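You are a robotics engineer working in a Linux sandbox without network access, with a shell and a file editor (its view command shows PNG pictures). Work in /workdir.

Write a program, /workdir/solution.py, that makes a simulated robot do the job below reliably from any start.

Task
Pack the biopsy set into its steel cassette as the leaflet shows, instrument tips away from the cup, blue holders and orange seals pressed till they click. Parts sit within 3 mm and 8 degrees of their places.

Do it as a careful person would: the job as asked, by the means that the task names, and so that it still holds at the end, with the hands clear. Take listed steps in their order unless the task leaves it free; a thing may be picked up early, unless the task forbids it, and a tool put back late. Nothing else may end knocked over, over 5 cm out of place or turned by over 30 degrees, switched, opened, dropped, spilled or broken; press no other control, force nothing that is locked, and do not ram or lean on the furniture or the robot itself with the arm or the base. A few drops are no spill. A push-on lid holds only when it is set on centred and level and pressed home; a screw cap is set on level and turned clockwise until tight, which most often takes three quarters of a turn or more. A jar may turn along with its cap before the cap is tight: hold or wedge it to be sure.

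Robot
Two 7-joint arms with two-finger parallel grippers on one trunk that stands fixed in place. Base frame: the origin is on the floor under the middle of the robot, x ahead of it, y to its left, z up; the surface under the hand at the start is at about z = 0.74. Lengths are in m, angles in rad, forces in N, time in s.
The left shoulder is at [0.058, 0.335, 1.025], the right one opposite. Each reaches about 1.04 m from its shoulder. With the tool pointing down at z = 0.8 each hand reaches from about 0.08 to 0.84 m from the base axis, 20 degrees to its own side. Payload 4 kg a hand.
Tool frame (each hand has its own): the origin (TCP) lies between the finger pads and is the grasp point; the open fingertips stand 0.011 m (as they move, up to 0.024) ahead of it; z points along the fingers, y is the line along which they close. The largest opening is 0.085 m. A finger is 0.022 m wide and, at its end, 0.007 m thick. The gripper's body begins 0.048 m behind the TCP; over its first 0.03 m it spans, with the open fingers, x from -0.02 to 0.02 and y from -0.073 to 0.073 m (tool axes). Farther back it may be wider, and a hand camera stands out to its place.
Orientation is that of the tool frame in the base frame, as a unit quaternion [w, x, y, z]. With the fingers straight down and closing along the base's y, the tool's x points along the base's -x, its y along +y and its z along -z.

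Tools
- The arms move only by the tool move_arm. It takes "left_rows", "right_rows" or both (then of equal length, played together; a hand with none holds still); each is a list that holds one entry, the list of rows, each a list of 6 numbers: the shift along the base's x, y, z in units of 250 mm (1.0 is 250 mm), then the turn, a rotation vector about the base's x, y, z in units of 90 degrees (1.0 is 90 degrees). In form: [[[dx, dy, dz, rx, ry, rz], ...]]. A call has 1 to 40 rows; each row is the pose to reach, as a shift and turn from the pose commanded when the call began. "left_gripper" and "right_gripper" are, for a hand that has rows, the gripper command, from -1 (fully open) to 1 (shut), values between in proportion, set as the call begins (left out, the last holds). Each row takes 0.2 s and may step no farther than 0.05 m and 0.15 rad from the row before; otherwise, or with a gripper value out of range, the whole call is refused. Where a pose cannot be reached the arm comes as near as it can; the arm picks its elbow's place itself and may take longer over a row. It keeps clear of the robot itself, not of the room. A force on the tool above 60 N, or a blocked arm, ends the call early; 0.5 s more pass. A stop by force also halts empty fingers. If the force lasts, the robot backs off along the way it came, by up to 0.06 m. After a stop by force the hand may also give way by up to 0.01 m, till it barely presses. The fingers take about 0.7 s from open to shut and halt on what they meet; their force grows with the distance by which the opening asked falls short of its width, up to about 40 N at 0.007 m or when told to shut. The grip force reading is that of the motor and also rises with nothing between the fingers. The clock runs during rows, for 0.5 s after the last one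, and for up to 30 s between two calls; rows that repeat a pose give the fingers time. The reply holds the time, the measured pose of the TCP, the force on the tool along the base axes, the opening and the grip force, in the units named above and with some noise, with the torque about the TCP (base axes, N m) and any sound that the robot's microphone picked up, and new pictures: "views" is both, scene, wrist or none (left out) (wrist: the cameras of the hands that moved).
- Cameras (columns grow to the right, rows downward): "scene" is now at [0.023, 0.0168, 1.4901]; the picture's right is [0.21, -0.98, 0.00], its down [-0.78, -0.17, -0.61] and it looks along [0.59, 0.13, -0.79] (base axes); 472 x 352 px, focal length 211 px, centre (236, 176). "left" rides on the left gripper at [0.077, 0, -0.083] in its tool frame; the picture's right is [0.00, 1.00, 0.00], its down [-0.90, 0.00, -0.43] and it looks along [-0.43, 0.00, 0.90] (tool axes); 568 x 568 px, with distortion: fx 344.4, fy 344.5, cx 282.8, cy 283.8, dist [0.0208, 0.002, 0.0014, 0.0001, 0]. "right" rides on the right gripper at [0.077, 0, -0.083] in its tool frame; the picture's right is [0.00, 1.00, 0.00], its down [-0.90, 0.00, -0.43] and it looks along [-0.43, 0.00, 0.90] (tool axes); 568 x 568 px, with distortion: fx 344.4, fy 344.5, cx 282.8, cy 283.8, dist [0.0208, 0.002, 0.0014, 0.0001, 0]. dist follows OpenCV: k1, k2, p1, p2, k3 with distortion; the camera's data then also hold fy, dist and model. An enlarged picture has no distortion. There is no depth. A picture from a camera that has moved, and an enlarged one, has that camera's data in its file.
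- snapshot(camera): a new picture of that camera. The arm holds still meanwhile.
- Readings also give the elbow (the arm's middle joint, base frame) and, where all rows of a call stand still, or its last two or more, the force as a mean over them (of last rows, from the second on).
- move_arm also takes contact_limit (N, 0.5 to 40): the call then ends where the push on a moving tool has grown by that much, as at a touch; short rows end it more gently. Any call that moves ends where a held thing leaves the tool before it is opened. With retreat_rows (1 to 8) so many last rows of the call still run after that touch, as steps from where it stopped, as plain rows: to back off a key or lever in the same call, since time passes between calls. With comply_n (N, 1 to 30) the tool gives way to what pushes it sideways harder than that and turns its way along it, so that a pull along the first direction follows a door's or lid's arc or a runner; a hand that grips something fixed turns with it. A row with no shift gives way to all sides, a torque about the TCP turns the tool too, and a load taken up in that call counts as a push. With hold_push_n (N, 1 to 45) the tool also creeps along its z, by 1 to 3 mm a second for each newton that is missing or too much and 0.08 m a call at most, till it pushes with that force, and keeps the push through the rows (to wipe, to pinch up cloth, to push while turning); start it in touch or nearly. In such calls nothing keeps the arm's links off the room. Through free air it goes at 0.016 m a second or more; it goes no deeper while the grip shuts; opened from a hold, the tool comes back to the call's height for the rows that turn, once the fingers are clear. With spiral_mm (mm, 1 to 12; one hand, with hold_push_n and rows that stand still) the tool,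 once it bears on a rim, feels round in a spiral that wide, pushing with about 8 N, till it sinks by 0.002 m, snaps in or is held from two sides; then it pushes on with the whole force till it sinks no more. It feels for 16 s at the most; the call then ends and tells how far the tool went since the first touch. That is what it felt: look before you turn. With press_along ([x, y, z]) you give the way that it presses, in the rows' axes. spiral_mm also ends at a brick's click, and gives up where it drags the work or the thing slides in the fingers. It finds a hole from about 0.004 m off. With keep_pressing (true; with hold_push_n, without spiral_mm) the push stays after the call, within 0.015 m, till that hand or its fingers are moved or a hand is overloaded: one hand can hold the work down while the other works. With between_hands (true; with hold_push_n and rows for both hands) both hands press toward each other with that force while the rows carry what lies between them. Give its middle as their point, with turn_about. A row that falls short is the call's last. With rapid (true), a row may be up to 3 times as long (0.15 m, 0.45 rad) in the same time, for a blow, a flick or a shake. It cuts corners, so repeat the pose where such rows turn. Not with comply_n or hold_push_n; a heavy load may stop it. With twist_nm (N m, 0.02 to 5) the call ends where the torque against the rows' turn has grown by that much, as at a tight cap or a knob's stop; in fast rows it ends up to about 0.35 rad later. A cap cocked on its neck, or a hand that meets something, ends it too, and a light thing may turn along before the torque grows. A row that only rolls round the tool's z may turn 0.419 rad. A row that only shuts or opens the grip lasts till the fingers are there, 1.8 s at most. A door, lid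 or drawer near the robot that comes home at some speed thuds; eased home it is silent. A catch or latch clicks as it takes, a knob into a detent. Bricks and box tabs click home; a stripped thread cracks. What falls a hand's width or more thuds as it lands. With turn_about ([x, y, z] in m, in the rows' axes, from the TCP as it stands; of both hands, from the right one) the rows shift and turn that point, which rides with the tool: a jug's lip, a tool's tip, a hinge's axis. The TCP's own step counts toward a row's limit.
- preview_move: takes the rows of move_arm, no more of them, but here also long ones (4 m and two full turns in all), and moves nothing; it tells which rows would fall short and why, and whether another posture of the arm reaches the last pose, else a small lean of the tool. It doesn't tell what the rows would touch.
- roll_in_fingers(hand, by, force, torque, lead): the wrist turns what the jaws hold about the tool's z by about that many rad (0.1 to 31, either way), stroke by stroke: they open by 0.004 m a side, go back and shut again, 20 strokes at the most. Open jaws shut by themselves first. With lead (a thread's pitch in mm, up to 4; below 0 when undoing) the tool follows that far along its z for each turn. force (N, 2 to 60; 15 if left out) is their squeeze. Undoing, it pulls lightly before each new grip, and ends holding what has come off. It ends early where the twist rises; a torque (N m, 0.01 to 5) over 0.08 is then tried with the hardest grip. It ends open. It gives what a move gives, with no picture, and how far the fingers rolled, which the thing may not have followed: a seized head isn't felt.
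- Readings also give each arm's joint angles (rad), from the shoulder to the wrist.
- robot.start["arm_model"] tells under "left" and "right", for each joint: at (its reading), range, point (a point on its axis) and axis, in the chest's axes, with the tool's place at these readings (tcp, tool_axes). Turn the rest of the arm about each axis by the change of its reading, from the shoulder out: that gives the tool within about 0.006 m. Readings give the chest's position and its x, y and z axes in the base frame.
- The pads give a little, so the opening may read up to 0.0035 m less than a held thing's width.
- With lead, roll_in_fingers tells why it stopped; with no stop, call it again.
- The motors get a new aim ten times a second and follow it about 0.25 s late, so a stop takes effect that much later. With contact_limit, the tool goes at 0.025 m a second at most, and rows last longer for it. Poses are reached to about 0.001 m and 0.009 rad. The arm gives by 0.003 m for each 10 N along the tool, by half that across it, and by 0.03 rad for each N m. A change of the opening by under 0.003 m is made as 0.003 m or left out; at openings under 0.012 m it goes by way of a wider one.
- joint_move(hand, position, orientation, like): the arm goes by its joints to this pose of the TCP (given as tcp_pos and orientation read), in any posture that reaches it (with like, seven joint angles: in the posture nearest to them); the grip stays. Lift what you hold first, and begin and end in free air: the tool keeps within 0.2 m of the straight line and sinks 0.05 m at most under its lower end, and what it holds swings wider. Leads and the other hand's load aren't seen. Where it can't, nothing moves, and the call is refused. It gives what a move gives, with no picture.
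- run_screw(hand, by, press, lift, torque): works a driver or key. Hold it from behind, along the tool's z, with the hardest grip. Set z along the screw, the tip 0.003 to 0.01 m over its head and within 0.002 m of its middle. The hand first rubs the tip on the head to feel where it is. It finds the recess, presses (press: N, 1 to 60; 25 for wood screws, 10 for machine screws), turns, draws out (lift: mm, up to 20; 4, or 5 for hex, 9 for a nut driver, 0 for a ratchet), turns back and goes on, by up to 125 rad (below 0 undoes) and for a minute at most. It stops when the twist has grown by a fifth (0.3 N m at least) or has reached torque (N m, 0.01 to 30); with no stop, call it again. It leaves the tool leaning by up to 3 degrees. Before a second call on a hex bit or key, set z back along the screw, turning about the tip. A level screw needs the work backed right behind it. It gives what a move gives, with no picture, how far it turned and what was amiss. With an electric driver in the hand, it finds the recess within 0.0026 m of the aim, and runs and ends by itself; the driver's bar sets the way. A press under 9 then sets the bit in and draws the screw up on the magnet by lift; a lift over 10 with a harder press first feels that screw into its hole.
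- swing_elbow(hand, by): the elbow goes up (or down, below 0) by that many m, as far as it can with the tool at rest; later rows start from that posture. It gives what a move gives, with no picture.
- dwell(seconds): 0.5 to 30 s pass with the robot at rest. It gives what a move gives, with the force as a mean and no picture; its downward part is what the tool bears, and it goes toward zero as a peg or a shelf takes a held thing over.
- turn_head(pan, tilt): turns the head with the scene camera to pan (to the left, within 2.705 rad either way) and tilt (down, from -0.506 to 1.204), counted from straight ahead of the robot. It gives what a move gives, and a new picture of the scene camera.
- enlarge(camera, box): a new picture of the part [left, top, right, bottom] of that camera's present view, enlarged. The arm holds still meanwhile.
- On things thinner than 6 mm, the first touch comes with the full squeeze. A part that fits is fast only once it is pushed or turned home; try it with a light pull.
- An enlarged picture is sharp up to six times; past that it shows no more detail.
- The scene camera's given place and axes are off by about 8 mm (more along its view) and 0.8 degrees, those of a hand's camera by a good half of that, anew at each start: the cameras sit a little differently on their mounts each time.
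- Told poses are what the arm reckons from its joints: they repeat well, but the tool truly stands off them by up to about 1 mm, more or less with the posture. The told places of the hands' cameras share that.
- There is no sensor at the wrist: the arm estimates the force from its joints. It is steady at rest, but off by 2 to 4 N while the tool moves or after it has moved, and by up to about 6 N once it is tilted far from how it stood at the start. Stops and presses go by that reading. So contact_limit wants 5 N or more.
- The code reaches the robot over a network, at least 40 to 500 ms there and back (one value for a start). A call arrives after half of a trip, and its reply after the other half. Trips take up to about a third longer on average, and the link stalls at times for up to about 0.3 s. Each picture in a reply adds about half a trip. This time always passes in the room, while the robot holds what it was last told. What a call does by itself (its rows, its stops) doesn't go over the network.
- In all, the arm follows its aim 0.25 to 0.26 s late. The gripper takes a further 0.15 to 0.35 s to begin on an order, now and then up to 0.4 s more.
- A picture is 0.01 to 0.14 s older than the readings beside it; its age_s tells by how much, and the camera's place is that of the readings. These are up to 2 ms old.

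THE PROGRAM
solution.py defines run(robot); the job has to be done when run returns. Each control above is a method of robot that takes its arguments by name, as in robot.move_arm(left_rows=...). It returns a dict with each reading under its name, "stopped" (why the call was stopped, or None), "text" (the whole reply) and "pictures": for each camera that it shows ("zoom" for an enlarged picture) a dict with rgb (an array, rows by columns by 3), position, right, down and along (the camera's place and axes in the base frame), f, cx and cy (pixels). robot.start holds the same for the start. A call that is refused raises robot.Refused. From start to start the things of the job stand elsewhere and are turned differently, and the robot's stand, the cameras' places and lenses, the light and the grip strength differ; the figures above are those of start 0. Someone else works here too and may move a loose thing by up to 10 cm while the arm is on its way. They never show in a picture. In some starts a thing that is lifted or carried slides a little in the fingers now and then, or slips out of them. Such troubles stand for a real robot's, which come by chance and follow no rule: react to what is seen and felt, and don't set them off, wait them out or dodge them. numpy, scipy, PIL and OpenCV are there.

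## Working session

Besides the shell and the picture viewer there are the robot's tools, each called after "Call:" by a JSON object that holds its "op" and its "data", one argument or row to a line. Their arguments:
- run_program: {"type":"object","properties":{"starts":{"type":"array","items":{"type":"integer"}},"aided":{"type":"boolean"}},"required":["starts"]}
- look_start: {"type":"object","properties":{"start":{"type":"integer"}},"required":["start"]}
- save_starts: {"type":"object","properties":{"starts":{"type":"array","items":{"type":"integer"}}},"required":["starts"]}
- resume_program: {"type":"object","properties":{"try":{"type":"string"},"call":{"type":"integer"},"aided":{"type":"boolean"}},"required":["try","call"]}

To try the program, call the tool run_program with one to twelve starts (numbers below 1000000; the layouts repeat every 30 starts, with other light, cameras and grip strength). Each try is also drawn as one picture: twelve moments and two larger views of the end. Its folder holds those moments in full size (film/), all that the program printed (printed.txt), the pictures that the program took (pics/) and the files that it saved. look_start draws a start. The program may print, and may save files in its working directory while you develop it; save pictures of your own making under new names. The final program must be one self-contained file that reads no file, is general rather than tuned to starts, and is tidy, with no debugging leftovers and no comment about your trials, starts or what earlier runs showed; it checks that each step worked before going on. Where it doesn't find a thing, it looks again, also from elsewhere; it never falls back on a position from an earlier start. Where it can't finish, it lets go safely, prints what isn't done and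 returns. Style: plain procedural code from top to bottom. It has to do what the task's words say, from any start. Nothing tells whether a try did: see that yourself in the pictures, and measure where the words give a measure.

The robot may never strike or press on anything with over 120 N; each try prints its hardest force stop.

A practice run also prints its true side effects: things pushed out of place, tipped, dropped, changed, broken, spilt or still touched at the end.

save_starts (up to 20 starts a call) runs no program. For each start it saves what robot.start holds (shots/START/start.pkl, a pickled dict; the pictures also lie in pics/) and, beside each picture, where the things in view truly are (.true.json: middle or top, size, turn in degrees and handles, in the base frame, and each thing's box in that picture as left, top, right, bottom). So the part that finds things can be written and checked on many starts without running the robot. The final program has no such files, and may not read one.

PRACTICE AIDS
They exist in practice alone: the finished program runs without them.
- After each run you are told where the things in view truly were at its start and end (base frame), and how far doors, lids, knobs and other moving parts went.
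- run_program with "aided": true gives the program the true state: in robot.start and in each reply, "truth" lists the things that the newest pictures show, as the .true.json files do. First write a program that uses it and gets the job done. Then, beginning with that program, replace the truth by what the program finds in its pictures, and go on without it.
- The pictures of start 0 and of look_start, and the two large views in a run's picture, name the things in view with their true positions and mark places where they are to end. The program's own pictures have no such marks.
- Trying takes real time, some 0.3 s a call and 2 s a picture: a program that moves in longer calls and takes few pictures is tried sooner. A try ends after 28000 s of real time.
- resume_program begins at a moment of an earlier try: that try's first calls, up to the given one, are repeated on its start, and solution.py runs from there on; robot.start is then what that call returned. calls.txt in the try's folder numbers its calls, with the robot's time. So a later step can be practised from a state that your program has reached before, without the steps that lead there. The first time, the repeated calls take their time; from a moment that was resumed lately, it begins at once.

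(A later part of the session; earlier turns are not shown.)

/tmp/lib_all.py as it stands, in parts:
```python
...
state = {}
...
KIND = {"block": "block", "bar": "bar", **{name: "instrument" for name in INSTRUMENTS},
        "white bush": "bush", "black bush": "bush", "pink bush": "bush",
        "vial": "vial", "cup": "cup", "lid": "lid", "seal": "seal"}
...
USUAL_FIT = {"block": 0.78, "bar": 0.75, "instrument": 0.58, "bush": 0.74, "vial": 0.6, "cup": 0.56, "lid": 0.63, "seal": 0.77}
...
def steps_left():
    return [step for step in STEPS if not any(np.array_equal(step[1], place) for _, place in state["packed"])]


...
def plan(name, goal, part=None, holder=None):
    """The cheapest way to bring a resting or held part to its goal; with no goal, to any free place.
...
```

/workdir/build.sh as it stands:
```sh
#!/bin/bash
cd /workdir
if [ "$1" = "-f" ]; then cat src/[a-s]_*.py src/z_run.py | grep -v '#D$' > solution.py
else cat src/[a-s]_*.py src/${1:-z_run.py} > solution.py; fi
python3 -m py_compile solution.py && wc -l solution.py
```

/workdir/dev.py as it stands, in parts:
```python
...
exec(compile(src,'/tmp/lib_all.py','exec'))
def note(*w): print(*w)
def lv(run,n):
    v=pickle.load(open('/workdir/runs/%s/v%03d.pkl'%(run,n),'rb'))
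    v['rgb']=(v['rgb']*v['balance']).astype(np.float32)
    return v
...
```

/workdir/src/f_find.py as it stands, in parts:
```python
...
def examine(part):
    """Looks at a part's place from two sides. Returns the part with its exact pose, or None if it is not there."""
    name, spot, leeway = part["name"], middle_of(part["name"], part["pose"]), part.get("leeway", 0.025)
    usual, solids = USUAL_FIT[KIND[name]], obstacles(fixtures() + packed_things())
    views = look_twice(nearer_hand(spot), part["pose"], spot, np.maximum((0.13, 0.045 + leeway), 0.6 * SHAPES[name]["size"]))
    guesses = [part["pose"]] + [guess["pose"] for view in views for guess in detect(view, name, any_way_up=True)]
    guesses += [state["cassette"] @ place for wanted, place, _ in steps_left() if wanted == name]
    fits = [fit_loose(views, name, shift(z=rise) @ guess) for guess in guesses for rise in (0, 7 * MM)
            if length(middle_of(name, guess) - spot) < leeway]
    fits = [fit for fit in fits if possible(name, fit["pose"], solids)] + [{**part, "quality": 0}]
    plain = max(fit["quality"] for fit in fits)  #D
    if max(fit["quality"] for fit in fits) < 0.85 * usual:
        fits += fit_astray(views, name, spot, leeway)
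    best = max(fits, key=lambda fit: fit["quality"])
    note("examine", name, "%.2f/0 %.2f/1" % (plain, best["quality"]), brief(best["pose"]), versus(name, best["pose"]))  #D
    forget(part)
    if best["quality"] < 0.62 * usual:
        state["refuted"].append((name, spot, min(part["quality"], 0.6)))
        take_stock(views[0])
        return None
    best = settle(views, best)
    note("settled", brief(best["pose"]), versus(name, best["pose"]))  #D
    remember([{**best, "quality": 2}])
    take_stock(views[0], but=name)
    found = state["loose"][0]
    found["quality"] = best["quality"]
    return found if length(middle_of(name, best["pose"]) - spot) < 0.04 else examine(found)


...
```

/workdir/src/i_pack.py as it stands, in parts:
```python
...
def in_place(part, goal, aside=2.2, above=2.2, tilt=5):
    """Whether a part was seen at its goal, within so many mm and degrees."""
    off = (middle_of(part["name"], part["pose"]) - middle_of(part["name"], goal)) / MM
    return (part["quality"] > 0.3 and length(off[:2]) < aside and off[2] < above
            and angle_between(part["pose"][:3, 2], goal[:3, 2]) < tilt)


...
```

```bash
cd /workdir && python3 - <<'E'
def sub(f,a,b):
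    s=open(f).read(); assert s.count(a)==1,(f,a,s.count(a)); open(f,'w').write(s.replace(a,b))
sub('src/i_pack.py','''part["quality"] > 0.3 and length''','''part["quality"] > 0.74 * USUAL_FIT[KIND[part["name"]]] and length''')
sub('src/f_find.py','0.62 * usual','0.65 * usual')
E
cat > ex1.py <<'E'
from dev import *
# replays examine() on saved views: ex1.py run n name
R,n,name=sys.argv[1],int(sys.argv[2]),sys.argv[3]
views=[lv(R,k) for k in (n,n+1)]; state.update(views[1]['state'])
def look_twice(*a): return views
part=max((p for p in state['loose'] if p['name']==name),key=lambda p:p['quality'])
p=examine(part)
if p:
    goal=state['cassette']@[s for s in steps_left() if s[0]==name][0][1]
    print('in place',in_place(p,goal))
    try: plan(name,goal,p)
    except Trouble as e: print(e)
E
sed -i 's/^def note(\*w): print(\*w)/def note(*w): print(*[str(x)[:260] for x in w])/' dev.py
(python3 ex1.py 021_start68 150 lid; python3 ex1.py 021_start90 144 seal; python3 ex1.py 021_start68 133 vial; python3 ex1.py 021_start69 107 "black bush"; python3 ex1.py 021_start69 121 "pink bush" ) 2>&1 | grep -v ^stock | cut -c1-250
```

```text
Traceback (most recent call last):
  File "/workdir/ex1.py", line 7, in <module>
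    p=examine(part)
  File "/tmp/lib_all.py", line 1045, in examine
    views = look_twice(nearer_hand(spot), part["pose"], spot, np.maximum((0.13, 0.045 + leeway), 0.6 * SHAPES[name]["size"]))
  File "/tmp/lib_all.py", line 1007, in look_twice
    look_from(hand, eye + 0.075 * side * across)
    ~~~~~~~~~^^^^^^^^^^^^^^^^^^^^^^^^^^^^^^^^^^^
  File "/tmp/lib_all.py", line 564, in look_from
    park(other(hand))
    ~~~~^^^^^^^^^^^^^
  File "/tmp/lib_all.py", line 485, in park
    if length(tool_pose(hand)[:3, 3] - spot) > 0.02:
              ~~~~~~~~~^^^^^^
  File "/tmp/lib_all.py", line 297, in tool_pose
    w, x, y, z = state["reply"][hand + "_orientation"]
                 ~~~~~^^^^^^^^^
KeyError: 'reply'
Traceback (most recent call last):
  File "/workdir/ex1.py", line 7, in <module>
    p=examine(part)
  File "/tmp/lib_all.py", line 1045, in examine
    views = look_twice(nearer_hand(spot), part["pose"], spot, np.maximum((0.13, 0.045 + leeway), 0.6 * SHAPES[name]["size"]))
  File "/tmp/lib_all.py", line 1007, in look_twice
    look_from(hand, eye + 0.075 * side * across)
    ~~~~~~~~~^^^^^^^^^^^^^^^^^^^^^^^^^^^^^^^^^^^
  File "/tmp/lib_all.py", line 564, in look_from
    park(other(hand))
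    ~~~~^^^^^^^^^^^^^
  File "/tmp/lib_all.py", line 485, in park
    if length(tool_pose(hand)[:3, 3] - spot) > 0.02:
              ~~~~~~~~~^^^^^^
  File "/tmp/lib_all.py", line 297, in tool_pose
    w, x, y, z = state["reply"][hand + "_orientation"]
                 ~~~~~^^^^^^^^^
KeyError: 'reply'
Traceback (most recent call last):
  File "/workdir/ex1.py", line 7, in <module>
    p=examine(part)
  File "/tmp/lib_all.py", line 1045, in examine
    views = look_twice(nearer_hand(spot), part["pose"], spot, np.maximum((0.13, 0.045 + leeway), 0.6 * SHAPES[name]["size"]))
  File "/tmp/lib_all.py", line 1007, in look_twice
    look_from(hand, eye + 0.075 * side * across)
    ~~~~~~~~~^^^^^^^^^^^^^^^^^^^^^^^^^^^^^^^^^^^
  File "/tmp/lib_all.py", line 564, in look_from
    park(other(hand))
    ~~~~^^^^^^^^^^^^^
  File "/tmp/lib_all.py", line 485, in park
    if length(tool_pose(hand)[:3, 3] - spot) > 0.02:
              ~~~~~~~~~^^^^^^
  File "/tmp/lib_all.py", line 297, in tool_pose
    w, x, y, z = state["reply"][hand + "_orientation"]
                 ~~~~~^^^^^^^^^
KeyError: 'reply'
Traceback (most recent call last):
  File "/workdir/ex1.py", line 7, in <module>
    p=examine(part)
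  File "/tmp/lib_all.py", line 1045, in examine
    views = look_twice(nearer_hand(spot), part["pose"], spot, np.maximum((0.13, 0.045 + leeway), 0.6 * SHAPES[name]["size"]))
  File "/tmp/lib_all.py", line 1007, in look_twice
    look_from(hand, eye + 0.075 * side * across)
    ~~~~~~~~~^^^^^^^^^^^^^^^^^^^^^^^^^^^^^^^^^^^
  File "/tmp/lib_all.py", line 564, in look_from
    park(other(hand))
    ~~~~^^^^^^^^^^^^^
  File "/tmp/lib_all.py", line 485, in park
    if length(tool_pose(hand)[:3, 3] - spot) > 0.02:
              ~~~~~~~~~^^^^^^
  File "/tmp/lib_all.py", line 297, in tool_pose
    w, x, y, z = state["reply"][hand + "_orientation"]
                 ~~~~~^^^^^^^^^
KeyError: 'reply'
Traceback (most recent call last):
  File "/workdir/ex1.py", line 7, in <module>
    p=examine(part)
  File "/tmp/lib_all.py", line 1045, in examine
    views = look_twice(nearer_hand(spot), part["pose"], spot, np.maximum((0.13, 0.045 + leeway), 0.6 * SHAPES[name]["size"]))
  File "/tmp/lib_all.py", line 1007, in look_twice
    look_from(hand, eye + 0.075 * side * across)
    ~~~~~~~~~^^^^^^^^^^^^^^^^^^^^^^^^^^^^^^^^^^^
  File "/tmp/lib_all.py", line 564, in look_from
    park(other(hand))
    ~~~~^^^^^^^^^^^^^
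  File "/tmp/lib_all.py", line 485, in park
    if length(tool_pose(hand)[:3, 3] - spot) > 0.02:
              ~~~~~~~~~^^^^^^
  File "/tmp/lib_all.py", line 297, in tool_pose
    w, x, y, z = state["reply"][hand + "_orientation"]
                 ~~~~~^^^^^^^^^
KeyError: 'reply'
```

```bash
cd /workdir && sed -i 's/^def look_twice(\*a): return views/import dev; dev.look_twice=lambda *a: views/' ex1.py
(python3 ex1.py 021_start68 150 lid; python3 ex1.py 021_start90 144 seal; python3 ex1.py 021_start68 133 vial; python3 ex1.py 021_start69 107 "black bush"; python3 ex1.py 021_start69 121 "pink bush" ) 2>&1 | grep -v ^stock | cut -c1-250 | tail -30
```

```text
examine lid 0.60/0 0.60/1 [715.8, -3.7, 791.7] [-1.1, 1.9, 90.5] TRUE est-true [-0.1, -0.4, 0.2] yaw -90.0 tilt 2 (est 1.9)
settled [715.8, -3.7, 791.7] [-1.1, 1.9, 90.5] TRUE est-true [-0.1, -0.4, 0.2] yaw -90.0 tilt 2 (est 1.9)
in place True
plan lid 0.07 2 | take right g18 0.0 [711, -3, 820, -2, -15, 1] | seat right g18 0.0 [711, -5, 820, 0, -16, 1]
examine seal 0.92/0 0.92/1 [715.2, -30.3, 792.3] [0.2, 0.1, 1.1] TRUE est-true [1.2, -0.3, -0.2] yaw -37.0 tilt 0 (est 0.2)
settled [715.2, -30.3, 792.3] [0.2, 0.1, 1.1] TRUE est-true [1.2, -0.3, -0.2] yaw -37.0 tilt 0 (est 0.2)
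examine seal 0.92/0 0.92/1 [715.2, -30.3, 792.3] [0.2, 0.1, 1.1] TRUE est-true [1.2, -0.3, -0.2] yaw -37.0 tilt 0 (est 0.2)
settled [715.2, -30.3, 792.3] [0.2, 0.1, 1.1] TRUE est-true [1.2, -0.3, -0.2] yaw -37.0 tilt 0 (est 0.2)
in place True
plan seal 0.04 8 | take right g13 0.0 [710, -34, 821, 5, -16, 31] | seat right g13 0.0 [709, -35, 820, 6, -15, 44]
examine vial 0.66/0 0.66/1 [740.2, -136.1, 746.6] [0.5, 0.4, 0.2] TRUE est-true [-0.7, 0.8, -1.4] yaw -21.0 tilt 0 (est 0.6)
settled [740.5, -136.4, 748.2] [-0.0, 0.0, 0.2] TRUE est-true [-0.5, 0.6, 0.2] yaw -21.0 tilt 0 (est 0.0)
in place False
no grip reaches it
examine black bush 0.75/0 0.75/1 [699.2, -158.7, 751.4] [-0.4, -0.0, -0.6] TRUE est-true [0.2, -1.6, -0.1] yaw 15.0 tilt 0 (est 0.4)
settled [699.1, -158.4, 752.2] [0.0, -0.0, -0.6] TRUE est-true [0.1, -1.4, 0.7] yaw 15.0 tilt 0 (est 0.0)
in place False
plan black bush 5.53 415 | take right g24 3.0 [699, -151, 798, 0, 0, 89] | seat right g24 2.5 [699, -135, 802, 0, 0, 15]
examine pink bush 0.80/0 0.80/1 [722.9, -122.7, 771.4] [58.1, 86.4, -102.6] TRUE est-true [0.3, -1.0, -0.6] yaw -18.0 tilt 86 (est 85.9)
settled [722.9, -122.7, 771.4] [58.1, 86.4, -102.6] TRUE est-true [0.3, -1.0, -0.6] yaw -18.0 tilt 86 (est 85.9)
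in place False
no grip reaches it
```

```bash
cd /workdir && ./build.sh
```

```text
1625 solution.py
```

Call:
{"op": "run_program", "data": {
  "starts": [10,11,12,13,14,15,16,17,18,19,36,63],
  "aided": true
}}

```text
start 10: the program ran to its end; ended at 1307 s after 773 calls; force stops 0; side effects: none; picture: runs/022_start10/film.png
truly, at the start (base frame, m): ball probe middle [0.568, 0.154, 0.765], turned 180.0 degrees; blunt obturator middle [0.568, 0.222, 0.765], turned 180.0 degrees; tissue tamper middle [0.568, 0.12, 0.765], turned 180.0 degrees; depth gauge middle [0.567, 0.189, 0.765], turned -180.0 degrees; black guide bush middle [0.739, -0.349, 0.754], turned 119.0 degrees; pink guide bush middle [0.449, -0.098, 0.754], turned -158.0 degrees; small steel cup middle [0.554, -0.385, 0.754], turned -64.0 degrees; steam indicator vial middle [0.5, -0.375, 0.756], turned -141.0 degrees; cassette lid middle [0.552, -0.05, 0.766], turned -90.0 degrees; notched silicone bar middle [0.794, 0.212, 0.754], turned -54.0 degrees; notched silicone bar middle [0.632, 0.283, 0.746], turned 104.0 degrees; silicone guide block middle [0.722, -0.273, 0.755], turned -36.0 degrees; tamper seal middle [0.785, -0.23, 0.756], turned 170.0 degrees; tamper seal middle [0.432, -0.209, 0.748], turned 27.0 degrees; biopsy set board middle [0.635, -0.05, 0.755], turned -90.0 degrees; instrument cassette middle [0.715, -0.05, 0.775], turned -90.0 degrees
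truly, at the end (base frame, m): ball probe middle [0.67, -0.007, 0.769], turned -90.0 degrees; blunt obturator middle [0.701, -0.004, 0.769], turned -90.0 degrees; tissue tamper middle [0.73, -0.005, 0.769], turned -90.0 degrees; depth gauge middle [0.761, -0.005, 0.769], turned -90.0 degrees; white guide bush middle [0.667, -0.136, 0.771], turned -159.0 degrees; black guide bush middle [0.693, -0.135, 0.771], turned 127.0 degrees; pink guide bush middle [0.717, -0.136, 0.771], turned 127.0 degrees; small steel cup middle [0.759, -0.124, 0.766], turned 11.0 degrees; steam indicator vial middle [0.695, -0.099, 0.768], turned 175.0 degrees; cassette lid middle [0.715, -0.049, 0.798], turned -90.0 degrees; notched silicone bar middle [0.716, -0.056, 0.764], turned 90.0 degrees; notched silicone bar middle [0.716, 0.028, 0.764], turned 90.0 degrees; silicone guide block middle [0.692, -0.136, 0.76], turned -90.0 degrees; tamper seal middle [0.716, -0.18, 0.8], turned -158.0 degrees
The set is packed and sealed.

start 11: the program ran to its end; ended at 404 s after 204 calls; force stops 0; side effects: none; picture: runs/022_start11/film.png
truly, at the start (base frame, m): ball probe middle [0.518, 0.204, 0.765], turned 180.0 degrees; blunt obturator middle [0.518, 0.272, 0.765], turned 180.0 degrees; tissue tamper middle [0.518, 0.17, 0.765], turned 180.0 degrees; depth gauge middle [0.517, 0.239, 0.765], turned -180.0 degrees; white guide bush middle [0.699, -0.296, 0.754], turned -116.0 degrees; black guide bush middle [0.655, -0.307, 0.746], turned -13.0 degrees; pink guide bush middle [0.705, -0.171, 0.762], turned -41.0 degrees; small steel cup middle [0.581, -0.271, 0.762], turned -2.0 degrees; steam indicator vial middle [0.48, -0.323, 0.756], turned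 107.0 degrees; cassette lid middle [0.502, 0.0, 0.766], turned -90.0 degrees; notched silicone bar middle [0.576, 0.394, 0.746], turned 118.0 degrees; notched silicone bar middle [0.393, 0.131, 0.746], turned -2.0 degrees; silicone guide block middle [0.695, -0.255, 0.755], turned -90.0 degrees; tamper seal middle [0.663, -0.33, 0.748], turned 91.0 degrees; tamper seal middle [0.792, -0.224, 0.748], turned -4.0 degrees; biopsy set board middle [0.585, 0.0, 0.755], turned -90.0 degrees
truly, at the end (base frame, m): ball probe middle [0.518, 0.204, 0.765], turned 180.0 degrees; blunt obturator middle [0.518, 0.272, 0.765], turned -180.0 degrees; tissue tamper middle [0.518, 0.17, 0.765], turned -180.0 degrees; depth gauge middle [0.518, 0.239, 0.765], turned -180.0 degrees; pink guide bush middle [0.705, -0.171, 0.762], turned -41.0 degrees; small steel cup middle [0.581, -0.271, 0.762], turned -2.0 degrees; steam indicator vial middle [0.48, -0.323, 0.756], turned 107.0 degrees; cassette lid middle [0.502, 0.0, 0.766], turned -90.0 degrees; notched silicone bar middle [0.665, 0.078, 0.764], turned 90.0 degrees; notched silicone bar middle [0.393, 0.131, 0.746], turned -2.0 degrees; silicone guide block middle [0.641, -0.086, 0.76], turned -90.0 degrees; tamper seal middle [0.792, -0.224, 0.748], turned -4.0 degrees
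Stopped, bar: no grip reaches it
Not done: bar, purple gauge, green tamper, yellow obturator, red probe, white bush, black bush, pink bush, vial, cup, lid, seal, seal

start 12: the program ran to its end; ended at 1261 s after 739 calls; force stops 0; side effects: none; picture: runs/022_start12/film.png
truly, at the start (base frame, m): ball probe middle [0.517, 0.104, 0.765], turned 180.0 degrees; blunt obturator middle [0.517, 0.172, 0.765], turned -180.0 degrees; tissue tamper middle [0.517, 0.07, 0.765], turned -180.0 degrees; depth gauge middle [0.517, 0.139, 0.765], turned 180.0 degrees; white guide bush middle [0.638, -0.324, 0.762], turned 105.0 degrees; black guide bush middle [0.619, -0.383, 0.762], turned 6.0 degrees; pink guide bush middle [0.398, -0.115, 0.754], turned 41.0 degrees; small steel cup middle [0.696, -0.406, 0.758], turned 116.0 degrees; steam indicator vial middle [0.48, -0.385, 0.764], turned -125.0 degrees; cassette lid middle [0.502, -0.1, 0.766], turned -90.0 degrees; notched silicone bar middle [0.449, 0.254, 0.746], turned 62.0 degrees; notched silicone bar middle [0.704, 0.208, 0.752], turned 90.0 degrees; silicone guide block middle [0.695, -0.355, 0.755], turned -90.0 degrees; tamper seal middle [0.805, -0.392, 0.748], turned -107.0 degrees; tamper seal middle [0.5, -0.43, 0.748], turned -158.0 degrees; biopsy set board middle [0.585, -0.1, 0.755], turned -90.0 degrees
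truly, at the end (base frame, m): ball probe middle [0.621, -0.055, 0.769], turned -90.0 degrees; blunt obturator middle [0.651, -0.056, 0.769], turned -89.0 degrees; tissue tamper middle [0.682, -0.055, 0.769], turned -90.0 degrees; depth gauge middle [0.712, -0.056, 0.769], turned -90.0 degrees; white guide bush middle [0.617, -0.186, 0.771], turned 113.0 degrees; black guide bush middle [0.641, -0.186, 0.771], turned 28.0 degrees; pink guide bush middle [0.667, -0.186, 0.771], turned -55.0 degrees; small steel cup middle [0.709, -0.174, 0.766], turned 158.0 degrees; cassette lid middle [0.667, -0.099, 0.798], turned -90.0 degrees; notched silicone bar middle [0.666, -0.106, 0.764], turned 90.0 degrees; notched silicone bar middle [0.666, -0.022, 0.764], turned 90.0 degrees; silicone guide block middle [0.642, -0.186, 0.76], turned -90.0 degrees; tamper seal middle [0.666, -0.23, 0.8], turned -171.0 degrees
The set is packed and sealed.

start 13: the program ran to its end; ended at 1288 s after 754 calls; force stops 0; side effects: none; picture: runs/022_start13/film.png
truly, at the start (base frame, m): ball probe middle [0.568, 0.154, 0.765], turned 180.0 degrees; blunt obturator middle [0.568, 0.222, 0.765], turned 180.0 degrees; tissue tamper middle [0.568, 0.12, 0.765], turned 180.0 degrees; depth gauge middle [0.567, 0.189, 0.765], turned -180.0 degrees; white guide bush middle [0.66, -0.275, 0.762], turned -90.0 degrees; black guide bush middle [0.66, -0.315, 0.762], turned -90.0 degrees; pink guide bush middle [0.503, -0.384, 0.754], turned -177.0 degrees; small steel cup middle [0.467, -0.337, 0.762], turned -90.0 degrees; steam indicator vial middle [0.542, -0.384, 0.756], turned -107.0 degrees; cassette lid middle [0.552, -0.05, 0.766], turned -90.0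 degrees; notched silicone bar middle [0.714, 0.288, 0.746], turned 88.0 degrees; notched silicone bar middle [0.737, 0.163, 0.754], turned -95.0 degrees; silicone guide block middle [0.724, -0.329, 0.755], turned -128.0 degrees; tamper seal middle [0.432, 0.003, 0.748], turned 140.0 degrees; tamper seal middle [0.622, -0.33, 0.756], turned -115.0 degrees; biopsy set board middle [0.635, -0.05, 0.755], turned -90.0 degrees
truly, at the end (base frame, m): ball probe middle [0.671, -0.007, 0.769], turned -90.0 degrees; blunt obturator middle [0.701, -0.006, 0.769], turned -90.0 degrees; tissue tamper middle [0.732, -0.007, 0.769], turned -91.0 degrees; depth gauge middle [0.761, -0.006, 0.769], turned -90.0 degrees; white guide bush middle [0.665, -0.135, 0.771], turned -91.0 degrees; black guide bush middle [0.69, -0.136, 0.771], turned -75.0 degrees; pink guide bush middle [0.716, -0.135, 0.771], turned 127.0 degrees; small steel cup middle [0.757, -0.124, 0.766], turned -2.0 degrees; cassette lid middle [0.715, -0.049, 0.798], turned -90.0 degrees; notched silicone bar middle [0.716, 0.028, 0.764], turned -91.0 degrees; notched silicone bar middle [0.716, -0.056, 0.764], turned 89.0 degrees; silicone guide block middle [0.691, -0.135, 0.76], turned -91.0 degrees; tamper seal middle [0.717, 0.08, 0.8], turned -165.0 degrees; tamper seal middle [0.714, -0.18, 0.8], turned -90.0 degrees
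The set is packed and sealed.

start 14: the program ran to its end; ended at 1122 s after 672 calls; force stops 0; side effects: none; picture: runs/022_start14/film.png
truly, at the start (base frame, m): ball probe middle [0.468, 0.254, 0.765], turned 180.0 degrees; blunt obturator middle [0.468, 0.322, 0.765], turned 180.0 degrees; tissue tamper middle [0.468, 0.22, 0.765], turned 180.0 degrees; depth gauge middle [0.467, 0.289, 0.765], turned -180.0 degrees; white guide bush middle [0.579, -0.184, 0.762], turned -122.0 degrees; black guide bush middle [0.56, -0.215, 0.762], turned -90.0 degrees; pink guide bush middle [0.625, -0.299, 0.754], turned -141.0 degrees; small steel cup middle [0.678, -0.301, 0.754], turned -44.0 degrees; steam indicator vial middle [0.561, -0.333, 0.756], turned 92.0 degrees; cassette lid middle [0.452, 0.05, 0.766], turned -90.0 degrees; notched silicone bar middle [0.607, 0.386, 0.75], turned 69.0 degrees; notched silicone bar middle [0.625, 0.25, 0.759], turned -90.0 degrees; silicone guide block middle [0.645, -0.205, 0.755], turned -90.0 degrees; tamper seal middle [0.333, -0.046, 0.748], turned 42.0 degrees; tamper seal middle [0.505, -0.21, 0.756], turned 160.0 degrees; biopsy set board middle [0.535, 0.05, 0.755], turned -90.0 degrees
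truly, at the end (base frame, m): ball probe middle [0.571, 0.095, 0.769], turned -90.0 degrees; blunt obturator middle [0.601, 0.096, 0.769], turned -90.0 degrees; tissue tamper middle [0.631, 0.095, 0.769], turned -90.0 degrees; depth gauge middle [0.661, 0.095, 0.769], turned -90.0 degrees; white guide bush middle [0.566, -0.035, 0.771], turned -136.0 degrees; pink guide bush middle [0.617, -0.035, 0.771], turned -130.0 degrees; small steel cup middle [0.658, -0.023, 0.766], turned -15.0 degrees; steam indicator vial middle [0.596, 0.001, 0.768], turned -166.0 degrees; cassette lid middle [0.616, 0.051, 0.798], turned -90.0 degrees; notched silicone bar middle [0.616, 0.045, 0.764], turned 90.0 degrees; notched silicone bar middle [0.616, 0.129, 0.764], turned -90.0 degrees; silicone guide block middle [0.592, -0.035, 0.76], turned -90.0 degrees; tamper seal middle [0.616, -0.079, 0.8], turned 1.0 degrees
The set is packed and sealed.

start 15: the program ran to its end; ended at 1219 s after 718 calls; force stops 0; side effects: none; picture: runs/022_start15/film.png
truly, at the start (base frame, m): ball probe middle [0.518, 0.204, 0.765], turned 180.0 degrees; blunt obturator middle [0.518, 0.272, 0.765], turned 180.0 degrees; tissue tamper middle [0.518, 0.17, 0.765], turned 180.0 degrees; depth gauge middle [0.517, 0.239, 0.765], turned -180.0 degrees; white guide bush middle [0.713, -0.339, 0.754], turned -69.0 degrees; black guide bush middle [0.674, -0.244, 0.762], turned -149.0 degrees; pink guide bush middle [0.781, -0.212, 0.746], turned -93.0 degrees; small steel cup middle [0.583, -0.383, 0.754], turned -42.0 degrees; steam indicator vial middle [0.485, -0.331, 0.756], turned 98.0 degrees; cassette lid middle [0.502, 0.0, 0.766], turned -90.0 degrees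; notched silicone bar middle [0.707, 0.291, 0.754], turned 79.0 degrees; notched silicone bar middle [0.639, 0.408, 0.746], turned -119.0 degrees; silicone guide block middle [0.723, -0.274, 0.755], turned -17.0 degrees; tamper seal middle [0.427, -0.337, 0.748], turned -145.0 degrees; tamper seal middle [0.631, -0.167, 0.756], turned 58.0 degrees; biopsy set board middle [0.585, 0.0, 0.755], turned -90.0 degrees
truly, at the end (base frame, m): ball probe middle [0.621, 0.042, 0.769], turned -90.0 degrees; blunt obturator middle [0.651, 0.045, 0.769], turned -90.0 degrees; tissue tamper middle [0.681, 0.044, 0.769], turned -90.0 degrees; depth gauge middle [0.71, 0.044, 0.769], turned -90.0 degrees; white guide bush middle [0.616, -0.086, 0.771], turned -68.0 degrees; pink guide bush middle [0.667, -0.086, 0.771], turned 37.0 degrees; small steel cup middle [0.708, -0.074, 0.766], turned -75.0 degrees; steam indicator vial middle [0.646, -0.05, 0.768], turned 28.0 degrees; cassette lid middle [0.665, -0.001, 0.798], turned -90.0 degrees; notched silicone bar middle [0.666, 0.078, 0.764], turned 90.0 degrees; notched silicone bar middle [0.666, -0.006, 0.764], turned 90.0 degrees; silicone guide block middle [0.642, -0.086, 0.76], turned -90.0 degrees; tamper seal middle [0.666, -0.13, 0.8], turned -111.0 degrees; tamper seal middle [0.666, 0.13, 0.8], turned 72.0 degrees
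The set is packed and sealed.

start 16: the program ran to its end; ended at 1071 s after 646 calls; force stops 0; side effects: none; picture: runs/022_start16/film.png
truly, at the start (base frame, m): ball probe middle [0.518, 0.254, 0.765], turned 180.0 degrees; blunt obturator middle [0.518, 0.322, 0.765], turned 180.0 degrees; tissue tamper middle [0.518, 0.22, 0.765], turned 180.0 degrees; depth gauge middle [0.517, 0.289, 0.765], turned -180.0 degrees; white guide bush middle [0.61, -0.175, 0.762], turned -90.0 degrees; black guide bush middle [0.61, -0.215, 0.762], turned -90.0 degrees; pink guide bush middle [0.396, -0.224, 0.754], turned -109.0 degrees; small steel cup middle [0.527, -0.309, 0.754], turned -82.0 degrees; steam indicator vial middle [0.599, -0.277, 0.756], turned 13.0 degrees; cassette lid middle [0.502, 0.05, 0.766], turned -90.0 degrees; notched silicone bar middle [0.736, 0.332, 0.754], turned 85.0 degrees; notched silicone bar middle [0.608, 0.415, 0.746], turned 74.0 degrees; silicone guide block middle [0.695, -0.205, 0.755], turned -90.0 degrees; tamper seal middle [0.803, -0.201, 0.748], turned -63.0 degrees; tamper seal middle [0.802, -0.298, 0.748], turned -28.0 degrees; biopsy set board middle [0.585, 0.05, 0.755], turned -90.0 degrees
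truly, at the end (base frame, m): ball probe middle [0.622, 0.092, 0.769], turned -90.0 degrees; blunt obturator middle [0.651, 0.093, 0.769], turned -90.0 degrees; tissue tamper middle [0.681, 0.095, 0.769], turned -90.0 degrees; depth gauge middle [0.71, 0.094, 0.769], turned -90.0 degrees; white guide bush middle [0.617, -0.035, 0.771], turned -114.0 degrees; black guide bush middle [0.642, -0.036, 0.771], turned -98.0 degrees; pink guide bush middle [0.667, -0.035, 0.771], turned -79.0 degrees; small steel cup middle [0.709, -0.023, 0.766], turned -6.0 degrees; steam indicator vial middle [0.646, 0.001, 0.768], turned 44.0 degrees; cassette lid middle [0.667, 0.051, 0.798], turned -90.0 degrees; notched silicone bar middle [0.666, 0.129, 0.764], turned -90.0 degrees; notched silicone bar middle [0.666, 0.045, 0.764], turned 90.0 degrees; silicone guide block middle [0.642, -0.035, 0.76], turned -90.0 degrees; tamper seal middle [0.666, 0.181, 0.8], turned -30.0 degrees; tamper seal middle [0.666, -0.079, 0.8], turned 19.0 degrees
The set is packed and sealed.

start 17: the program ran to its end; ended at 1707 s after 744 calls; force stops 0; side effects: none; picture: runs/022_start17/film.png
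truly, at the start (base frame, m): ball probe middle [0.468, 0.204, 0.765], turned 180.0 degrees; blunt obturator middle [0.468, 0.272, 0.765], turned 180.0 degrees; tissue tamper middle [0.468, 0.17, 0.765], turned 180.0 degrees; depth gauge middle [0.467, 0.239, 0.765], turned -180.0 degrees; white guide bush middle [0.584, -0.229, 0.762], turned 77.0 degrees; black guide bush middle [0.56, -0.265, 0.762], turned -90.0 degrees; pink guide bush middle [0.642, -0.169, 0.762], turned -61.0 degrees; small steel cup middle [0.522, -0.378, 0.754], turned -37.0 degrees; steam indicator vial middle [0.348, -0.206, 0.756], turned -151.0 degrees; cassette lid middle [0.452, 0.0, 0.766], turned -90.0 degrees; notched silicone bar middle [0.658, 0.273, 0.754], turned -152.0 degrees; notched silicone bar middle [0.625, 0.2, 0.759], turned -90.0 degrees; silicone guide block middle [0.665, -0.285, 0.755], turned 6.0 degrees; tamper seal middle [0.392, -0.335, 0.748], turned -72.0 degrees; tamper seal middle [0.714, -0.304, 0.748], turned 49.0 degrees; biopsy set board middle [0.535, 0.0, 0.755], turned -90.0 degrees
truly, at the end (base frame, m): ball probe middle [0.571, 0.044, 0.769], turned -90.0 degrees; blunt obturator middle [0.6, 0.041, 0.769], turned -90.0 degrees; tissue tamper middle [0.631, 0.043, 0.769], turned -90.0 degrees; depth gauge middle [0.661, 0.042, 0.769], turned -90.0 degrees; white guide bush middle [0.567, -0.088, 0.771], turned 68.0 degrees; black guide bush middle [0.592, -0.087, 0.771], turned -100.0 degrees; pink guide bush middle [0.617, -0.087, 0.771], turned -54.0 degrees; small steel cup middle [0.659, -0.075, 0.766], turned -84.0 degrees; steam indicator vial middle [0.596, -0.052, 0.768], turned -137.0 degrees; cassette lid middle [0.617, -0.001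, 0.798], turned -90.0 degrees; notched silicone bar middle [0.615, 0.077, 0.764], turned 90.0 degrees; notched silicone bar middle [0.616, -0.007, 0.764], turned -89.0 degrees; silicone guide block middle [0.593, -0.087, 0.76], turned 90.0 degrees; tamper seal middle [0.617, -0.131, 0.8], turned 172.0 degrees
The set is packed and sealed.

start 18: the program ran to its end; ended at 1476 s after 780 calls; force stops 0; side effects: none; picture: runs/022_start18/film.png
truly, at the start (base frame, m): ball probe middle [0.618, 0.254, 0.765], turned 180.0 degrees; blunt obturator middle [0.618, 0.322, 0.765], turned 180.0 degrees; tissue tamper middle [0.618, 0.22, 0.765], turned 180.0 degrees; depth gauge middle [0.617, 0.289, 0.765], turned -180.0 degrees; white guide bush middle [0.749, -0.173, 0.762], turned 79.0 degrees; black guide bush middle [0.715, -0.249, 0.754], turned -70.0 degrees; pink guide bush middle [0.499, -0.223, 0.746], turned -103.0 degrees; small steel cup middle [0.503, -0.163, 0.759], turned 72.0 degrees; steam indicator vial middle [0.59, -0.193, 0.764], turned -145.0 degrees; cassette lid middle [0.602, 0.05, 0.766], turned -90.0 degrees; notched silicone bar middle [0.79, 0.367, 0.751], turned 90.0 degrees; notched silicone bar middle [0.651, 0.447, 0.746], turned 163.0 degrees; silicone guide block middle [0.782, -0.216, 0.755], turned 2.0 degrees; tamper seal middle [0.498, 0.066, 0.748], turned 84.0 degrees; biopsy set board middle [0.685, 0.05, 0.755], turned -90.0 degrees; instrument cassette middle [0.765, 0.05, 0.775], turned -90.0 degrees
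truly, at the end (base frame, m): ball probe middle [0.721, 0.094, 0.769], turned -91.0 degrees; blunt obturator middle [0.752, 0.096, 0.769], turned -90.0 degrees; tissue tamper middle [0.782, 0.095, 0.769], turned -90.0 degrees; depth gauge middle [0.812, 0.093, 0.769], turned -90.0 degrees; white guide bush middle [0.717, -0.035, 0.771], turned 67.0 degrees; black guide bush middle [0.743, -0.035, 0.772], turned -114.0 degrees; pink guide bush middle [0.767, -0.035, 0.771], turned 20.0 degrees; small steel cup middle [0.808, -0.023, 0.766], turned -47.0 degrees; cassette lid middle [0.766, 0.05, 0.798], turned -90.0 degrees; notched silicone bar middle [0.766, 0.045, 0.764], turned 90.0 degrees; notched silicone bar middle [0.766, 0.129, 0.764], turned 90.0 degrees; silicone guide block middle [0.742, -0.035, 0.76], turned -90.0 degrees; tamper seal middle [0.766, -0.079, 0.8], turned -67.0 degrees; tamper seal middle [0.766, 0.181, 0.8], turned 65.0 degrees
The set is packed and sealed.

start 19: the program ran to its end; ended at 1052 s after 656 calls; force stops 0; side effects: none; picture: runs/022_start19/film.png
truly, at the start (base frame, m): ball probe middle [0.518, 0.204, 0.765], turned 180.0 degrees; blunt obturator middle [0.518, 0.272, 0.765], turned 180.0 degrees; tissue tamper middle [0.518, 0.17, 0.765], turned 180.0 degrees; depth gauge middle [0.517, 0.239, 0.765], turned -180.0 degrees; white guide bush middle [0.61, -0.225, 0.762], turned -90.0 degrees; black guide bush middle [0.61, -0.265, 0.762], turned -90.0 degrees; pink guide bush middle [0.755, -0.391, 0.754], turned 130.0 degrees; small steel cup middle [0.735, -0.341, 0.754], turned -18.0 degrees; steam indicator vial middle [0.386, 0.084, 0.756], turned 76.0 degrees; cassette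 lid middle [0.502, 0.0, 0.766], turned -90.0 degrees; notched silicone bar middle [0.765, 0.263, 0.753], turned 0.0 degrees; notched silicone bar middle [0.547, 0.362, 0.746], turned 58.0 degrees; silicone guide block middle [0.678, -0.227, 0.755], turned 126.0 degrees; tamper seal middle [0.423, -0.321, 0.748], turned -82.0 degrees; tamper seal middle [0.645, -0.334, 0.748], turned 141.0 degrees; biopsy set board middle [0.585, 0.0, 0.755], turned -90.0 degrees
truly, at the end (base frame, m): ball probe middle [0.621, 0.044, 0.769], turned -90.0 degrees; blunt obturator middle [0.651, 0.043, 0.769], turned -90.0 degrees; tissue tamper middle [0.681, 0.043, 0.769], turned -90.0 degrees; depth gauge middle [0.712, 0.043, 0.769], turned -90.0 degrees; white guide bush middle [0.617, -0.086, 0.771], turned -113.0 degrees; black guide bush middle [0.642, -0.086, 0.771], turned -75.0 degrees; pink guide bush middle [0.667, -0.086, 0.771], turned 129.0 degrees; small steel cup middle [0.709, -0.074, 0.766], turned -3.0 degrees; steam indicator vial middle [0.647, -0.05, 0.768], turned 62.0 degrees; cassette lid middle [0.666, 0.0, 0.798], turned -90.0 degrees; notched silicone bar middle [0.666, -0.006, 0.764], turned -90.0 degrees; notched silicone bar middle [0.666, 0.078, 0.764], turned 90.0 degrees; silicone guide block middle [0.642, -0.086, 0.76], turned 91.0 degrees; tamper seal middle [0.666, -0.13, 0.8], turned 166.0 degrees
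The set is packed and sealed.

start 36: the program ran to its end; ended at 1142 s after 660 calls; force stops 0; side effects: none; picture: runs/022_start36/film.png
truly, at the start (base frame, m): ball probe middle [0.468, 0.104, 0.765], turned 180.0 degrees; blunt obturator middle [0.468, 0.172, 0.765], turned 180.0 degrees; tissue tamper middle [0.468, 0.07, 0.765], turned 180.0 degrees; depth gauge middle [0.467, 0.139, 0.765], turned -180.0 degrees; white guide bush middle [0.56, -0.325, 0.762], turned -90.0 degrees; black guide bush middle [0.56, -0.365, 0.762], turned -90.0 degrees; pink guide bush middle [0.668, -0.459, 0.754], turned -77.0 degrees; small steel cup middle [0.443, -0.499, 0.754], turned -86.0 degrees; steam indicator vial middle [0.716, -0.221, 0.756], turned -80.0 degrees; cassette lid middle [0.452, -0.1, 0.766], turned -90.0 degrees; notched silicone bar middle [0.659, 0.107, 0.754], turned -51.0 degrees; notched silicone bar middle [0.426, 0.284, 0.746], turned 26.0 degrees; silicone guide block middle [0.645, -0.355, 0.755], turned -90.0 degrees; tamper seal middle [0.342, -0.371, 0.749], turned -94.0 degrees; tamper seal middle [0.588, -0.469, 0.748], turned -125.0 degrees; instrument cassette middle [0.615, -0.1, 0.775], turned -90.0 degrees
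truly, at the end (base frame, m): ball probe middle [0.571, -0.058, 0.769], turned -90.0 degrees; blunt obturator middle [0.601, -0.058, 0.769], turned -90.0 degrees; tissue tamper middle [0.632, -0.055, 0.769], turned -90.0 degrees; depth gauge middle [0.66, -0.056, 0.769], turned -90.0 degrees; white guide bush middle [0.567, -0.186, 0.771], turned -113.0 degrees; black guide bush middle [0.592, -0.186, 0.771], turned -53.0 degrees; pink guide bush middle [0.617, -0.186, 0.771], turned -52.0 degrees; small steel cup middle [0.659, -0.173, 0.766], turned 16.0 degrees; steam indicator vial middle [0.596, -0.149, 0.768], turned -92.0 degrees; cassette lid middle [0.616, -0.1, 0.798], turned -90.0 degrees; notched silicone bar middle [0.616, -0.106, 0.764], turned 90.0 degrees; notched silicone bar middle [0.616, -0.022, 0.764], turned 90.0 degrees; silicone guide block middle [0.592, -0.186, 0.76], turned -90.0 degrees; tamper seal middle [0.616, -0.23, 0.8], turned -96.0 degrees
The set is packed and sealed.

start 63: the program ran to its end; ended at 1383 s after 674 calls; force stops 0; side effects: none; picture: runs/022_start63/film.png
truly, at the start (base frame, m): ball probe middle [0.518, 0.204, 0.765], turned 180.0 degrees; blunt obturator middle [0.518, 0.272, 0.765], turned 180.0 degrees; tissue tamper middle [0.518, 0.17, 0.765], turned 180.0 degrees; depth gauge middle [0.517, 0.239, 0.765], turned -180.0 degrees; white guide bush middle [0.655, -0.22, 0.762], turned -35.0 degrees; black guide bush middle [0.69, -0.297, 0.754], turned 59.0 degrees; pink guide bush middle [0.404, -0.171, 0.754], turned -131.0 degrees; small steel cup middle [0.723, -0.177, 0.762], turned 75.0 degrees; steam indicator vial middle [0.4, -0.026, 0.756], turned -43.0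 degrees; cassette lid middle [0.502, 0.0, 0.766], turned -90.0 degrees; notched silicone bar middle [0.389, 0.154, 0.746], turned -8.0 degrees; notched silicone bar middle [0.657, 0.301, 0.753], turned 90.0 degrees; silicone guide block middle [0.695, -0.255, 0.755], turned -90.0 degrees; tamper seal middle [0.545, -0.33, 0.748], turned 43.0 degrees; tamper seal middle [0.565, -0.379, 0.748], turned 127.0 degrees; biopsy set board middle [0.585, 0.0, 0.755], turned -90.0 degrees
truly, at the end (base frame, m): ball probe middle [0.621, 0.044, 0.769], turned -90.0 degrees; blunt obturator middle [0.651, 0.043, 0.769], turned -90.0 degrees; tissue tamper middle [0.681, 0.045, 0.769], turned -90.0 degrees; depth gauge middle [0.711, 0.045, 0.769], turned -90.0 degrees; small steel cup middle [0.769, -0.071, 0.758], turned 139.0 degrees; steam indicator vial middle [0.646, -0.049, 0.768], turned -87.0 degrees; cassette lid middle [0.502, 0.0, 0.766], turned -90.0 degrees; notched silicone bar middle [0.666, 0.079, 0.764], turned 90.0 degrees; notched silicone bar middle [0.666, -0.005, 0.764], turned -90.0 degrees; tamper seal middle [0.545, -0.33, 0.748], turned 43.0 degrees; tamper seal middle [0.565, -0.379, 0.748], turned 127.0 degrees
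Stopped, cup: it is no longer there
Not done: cup, lid, seal, seal
```

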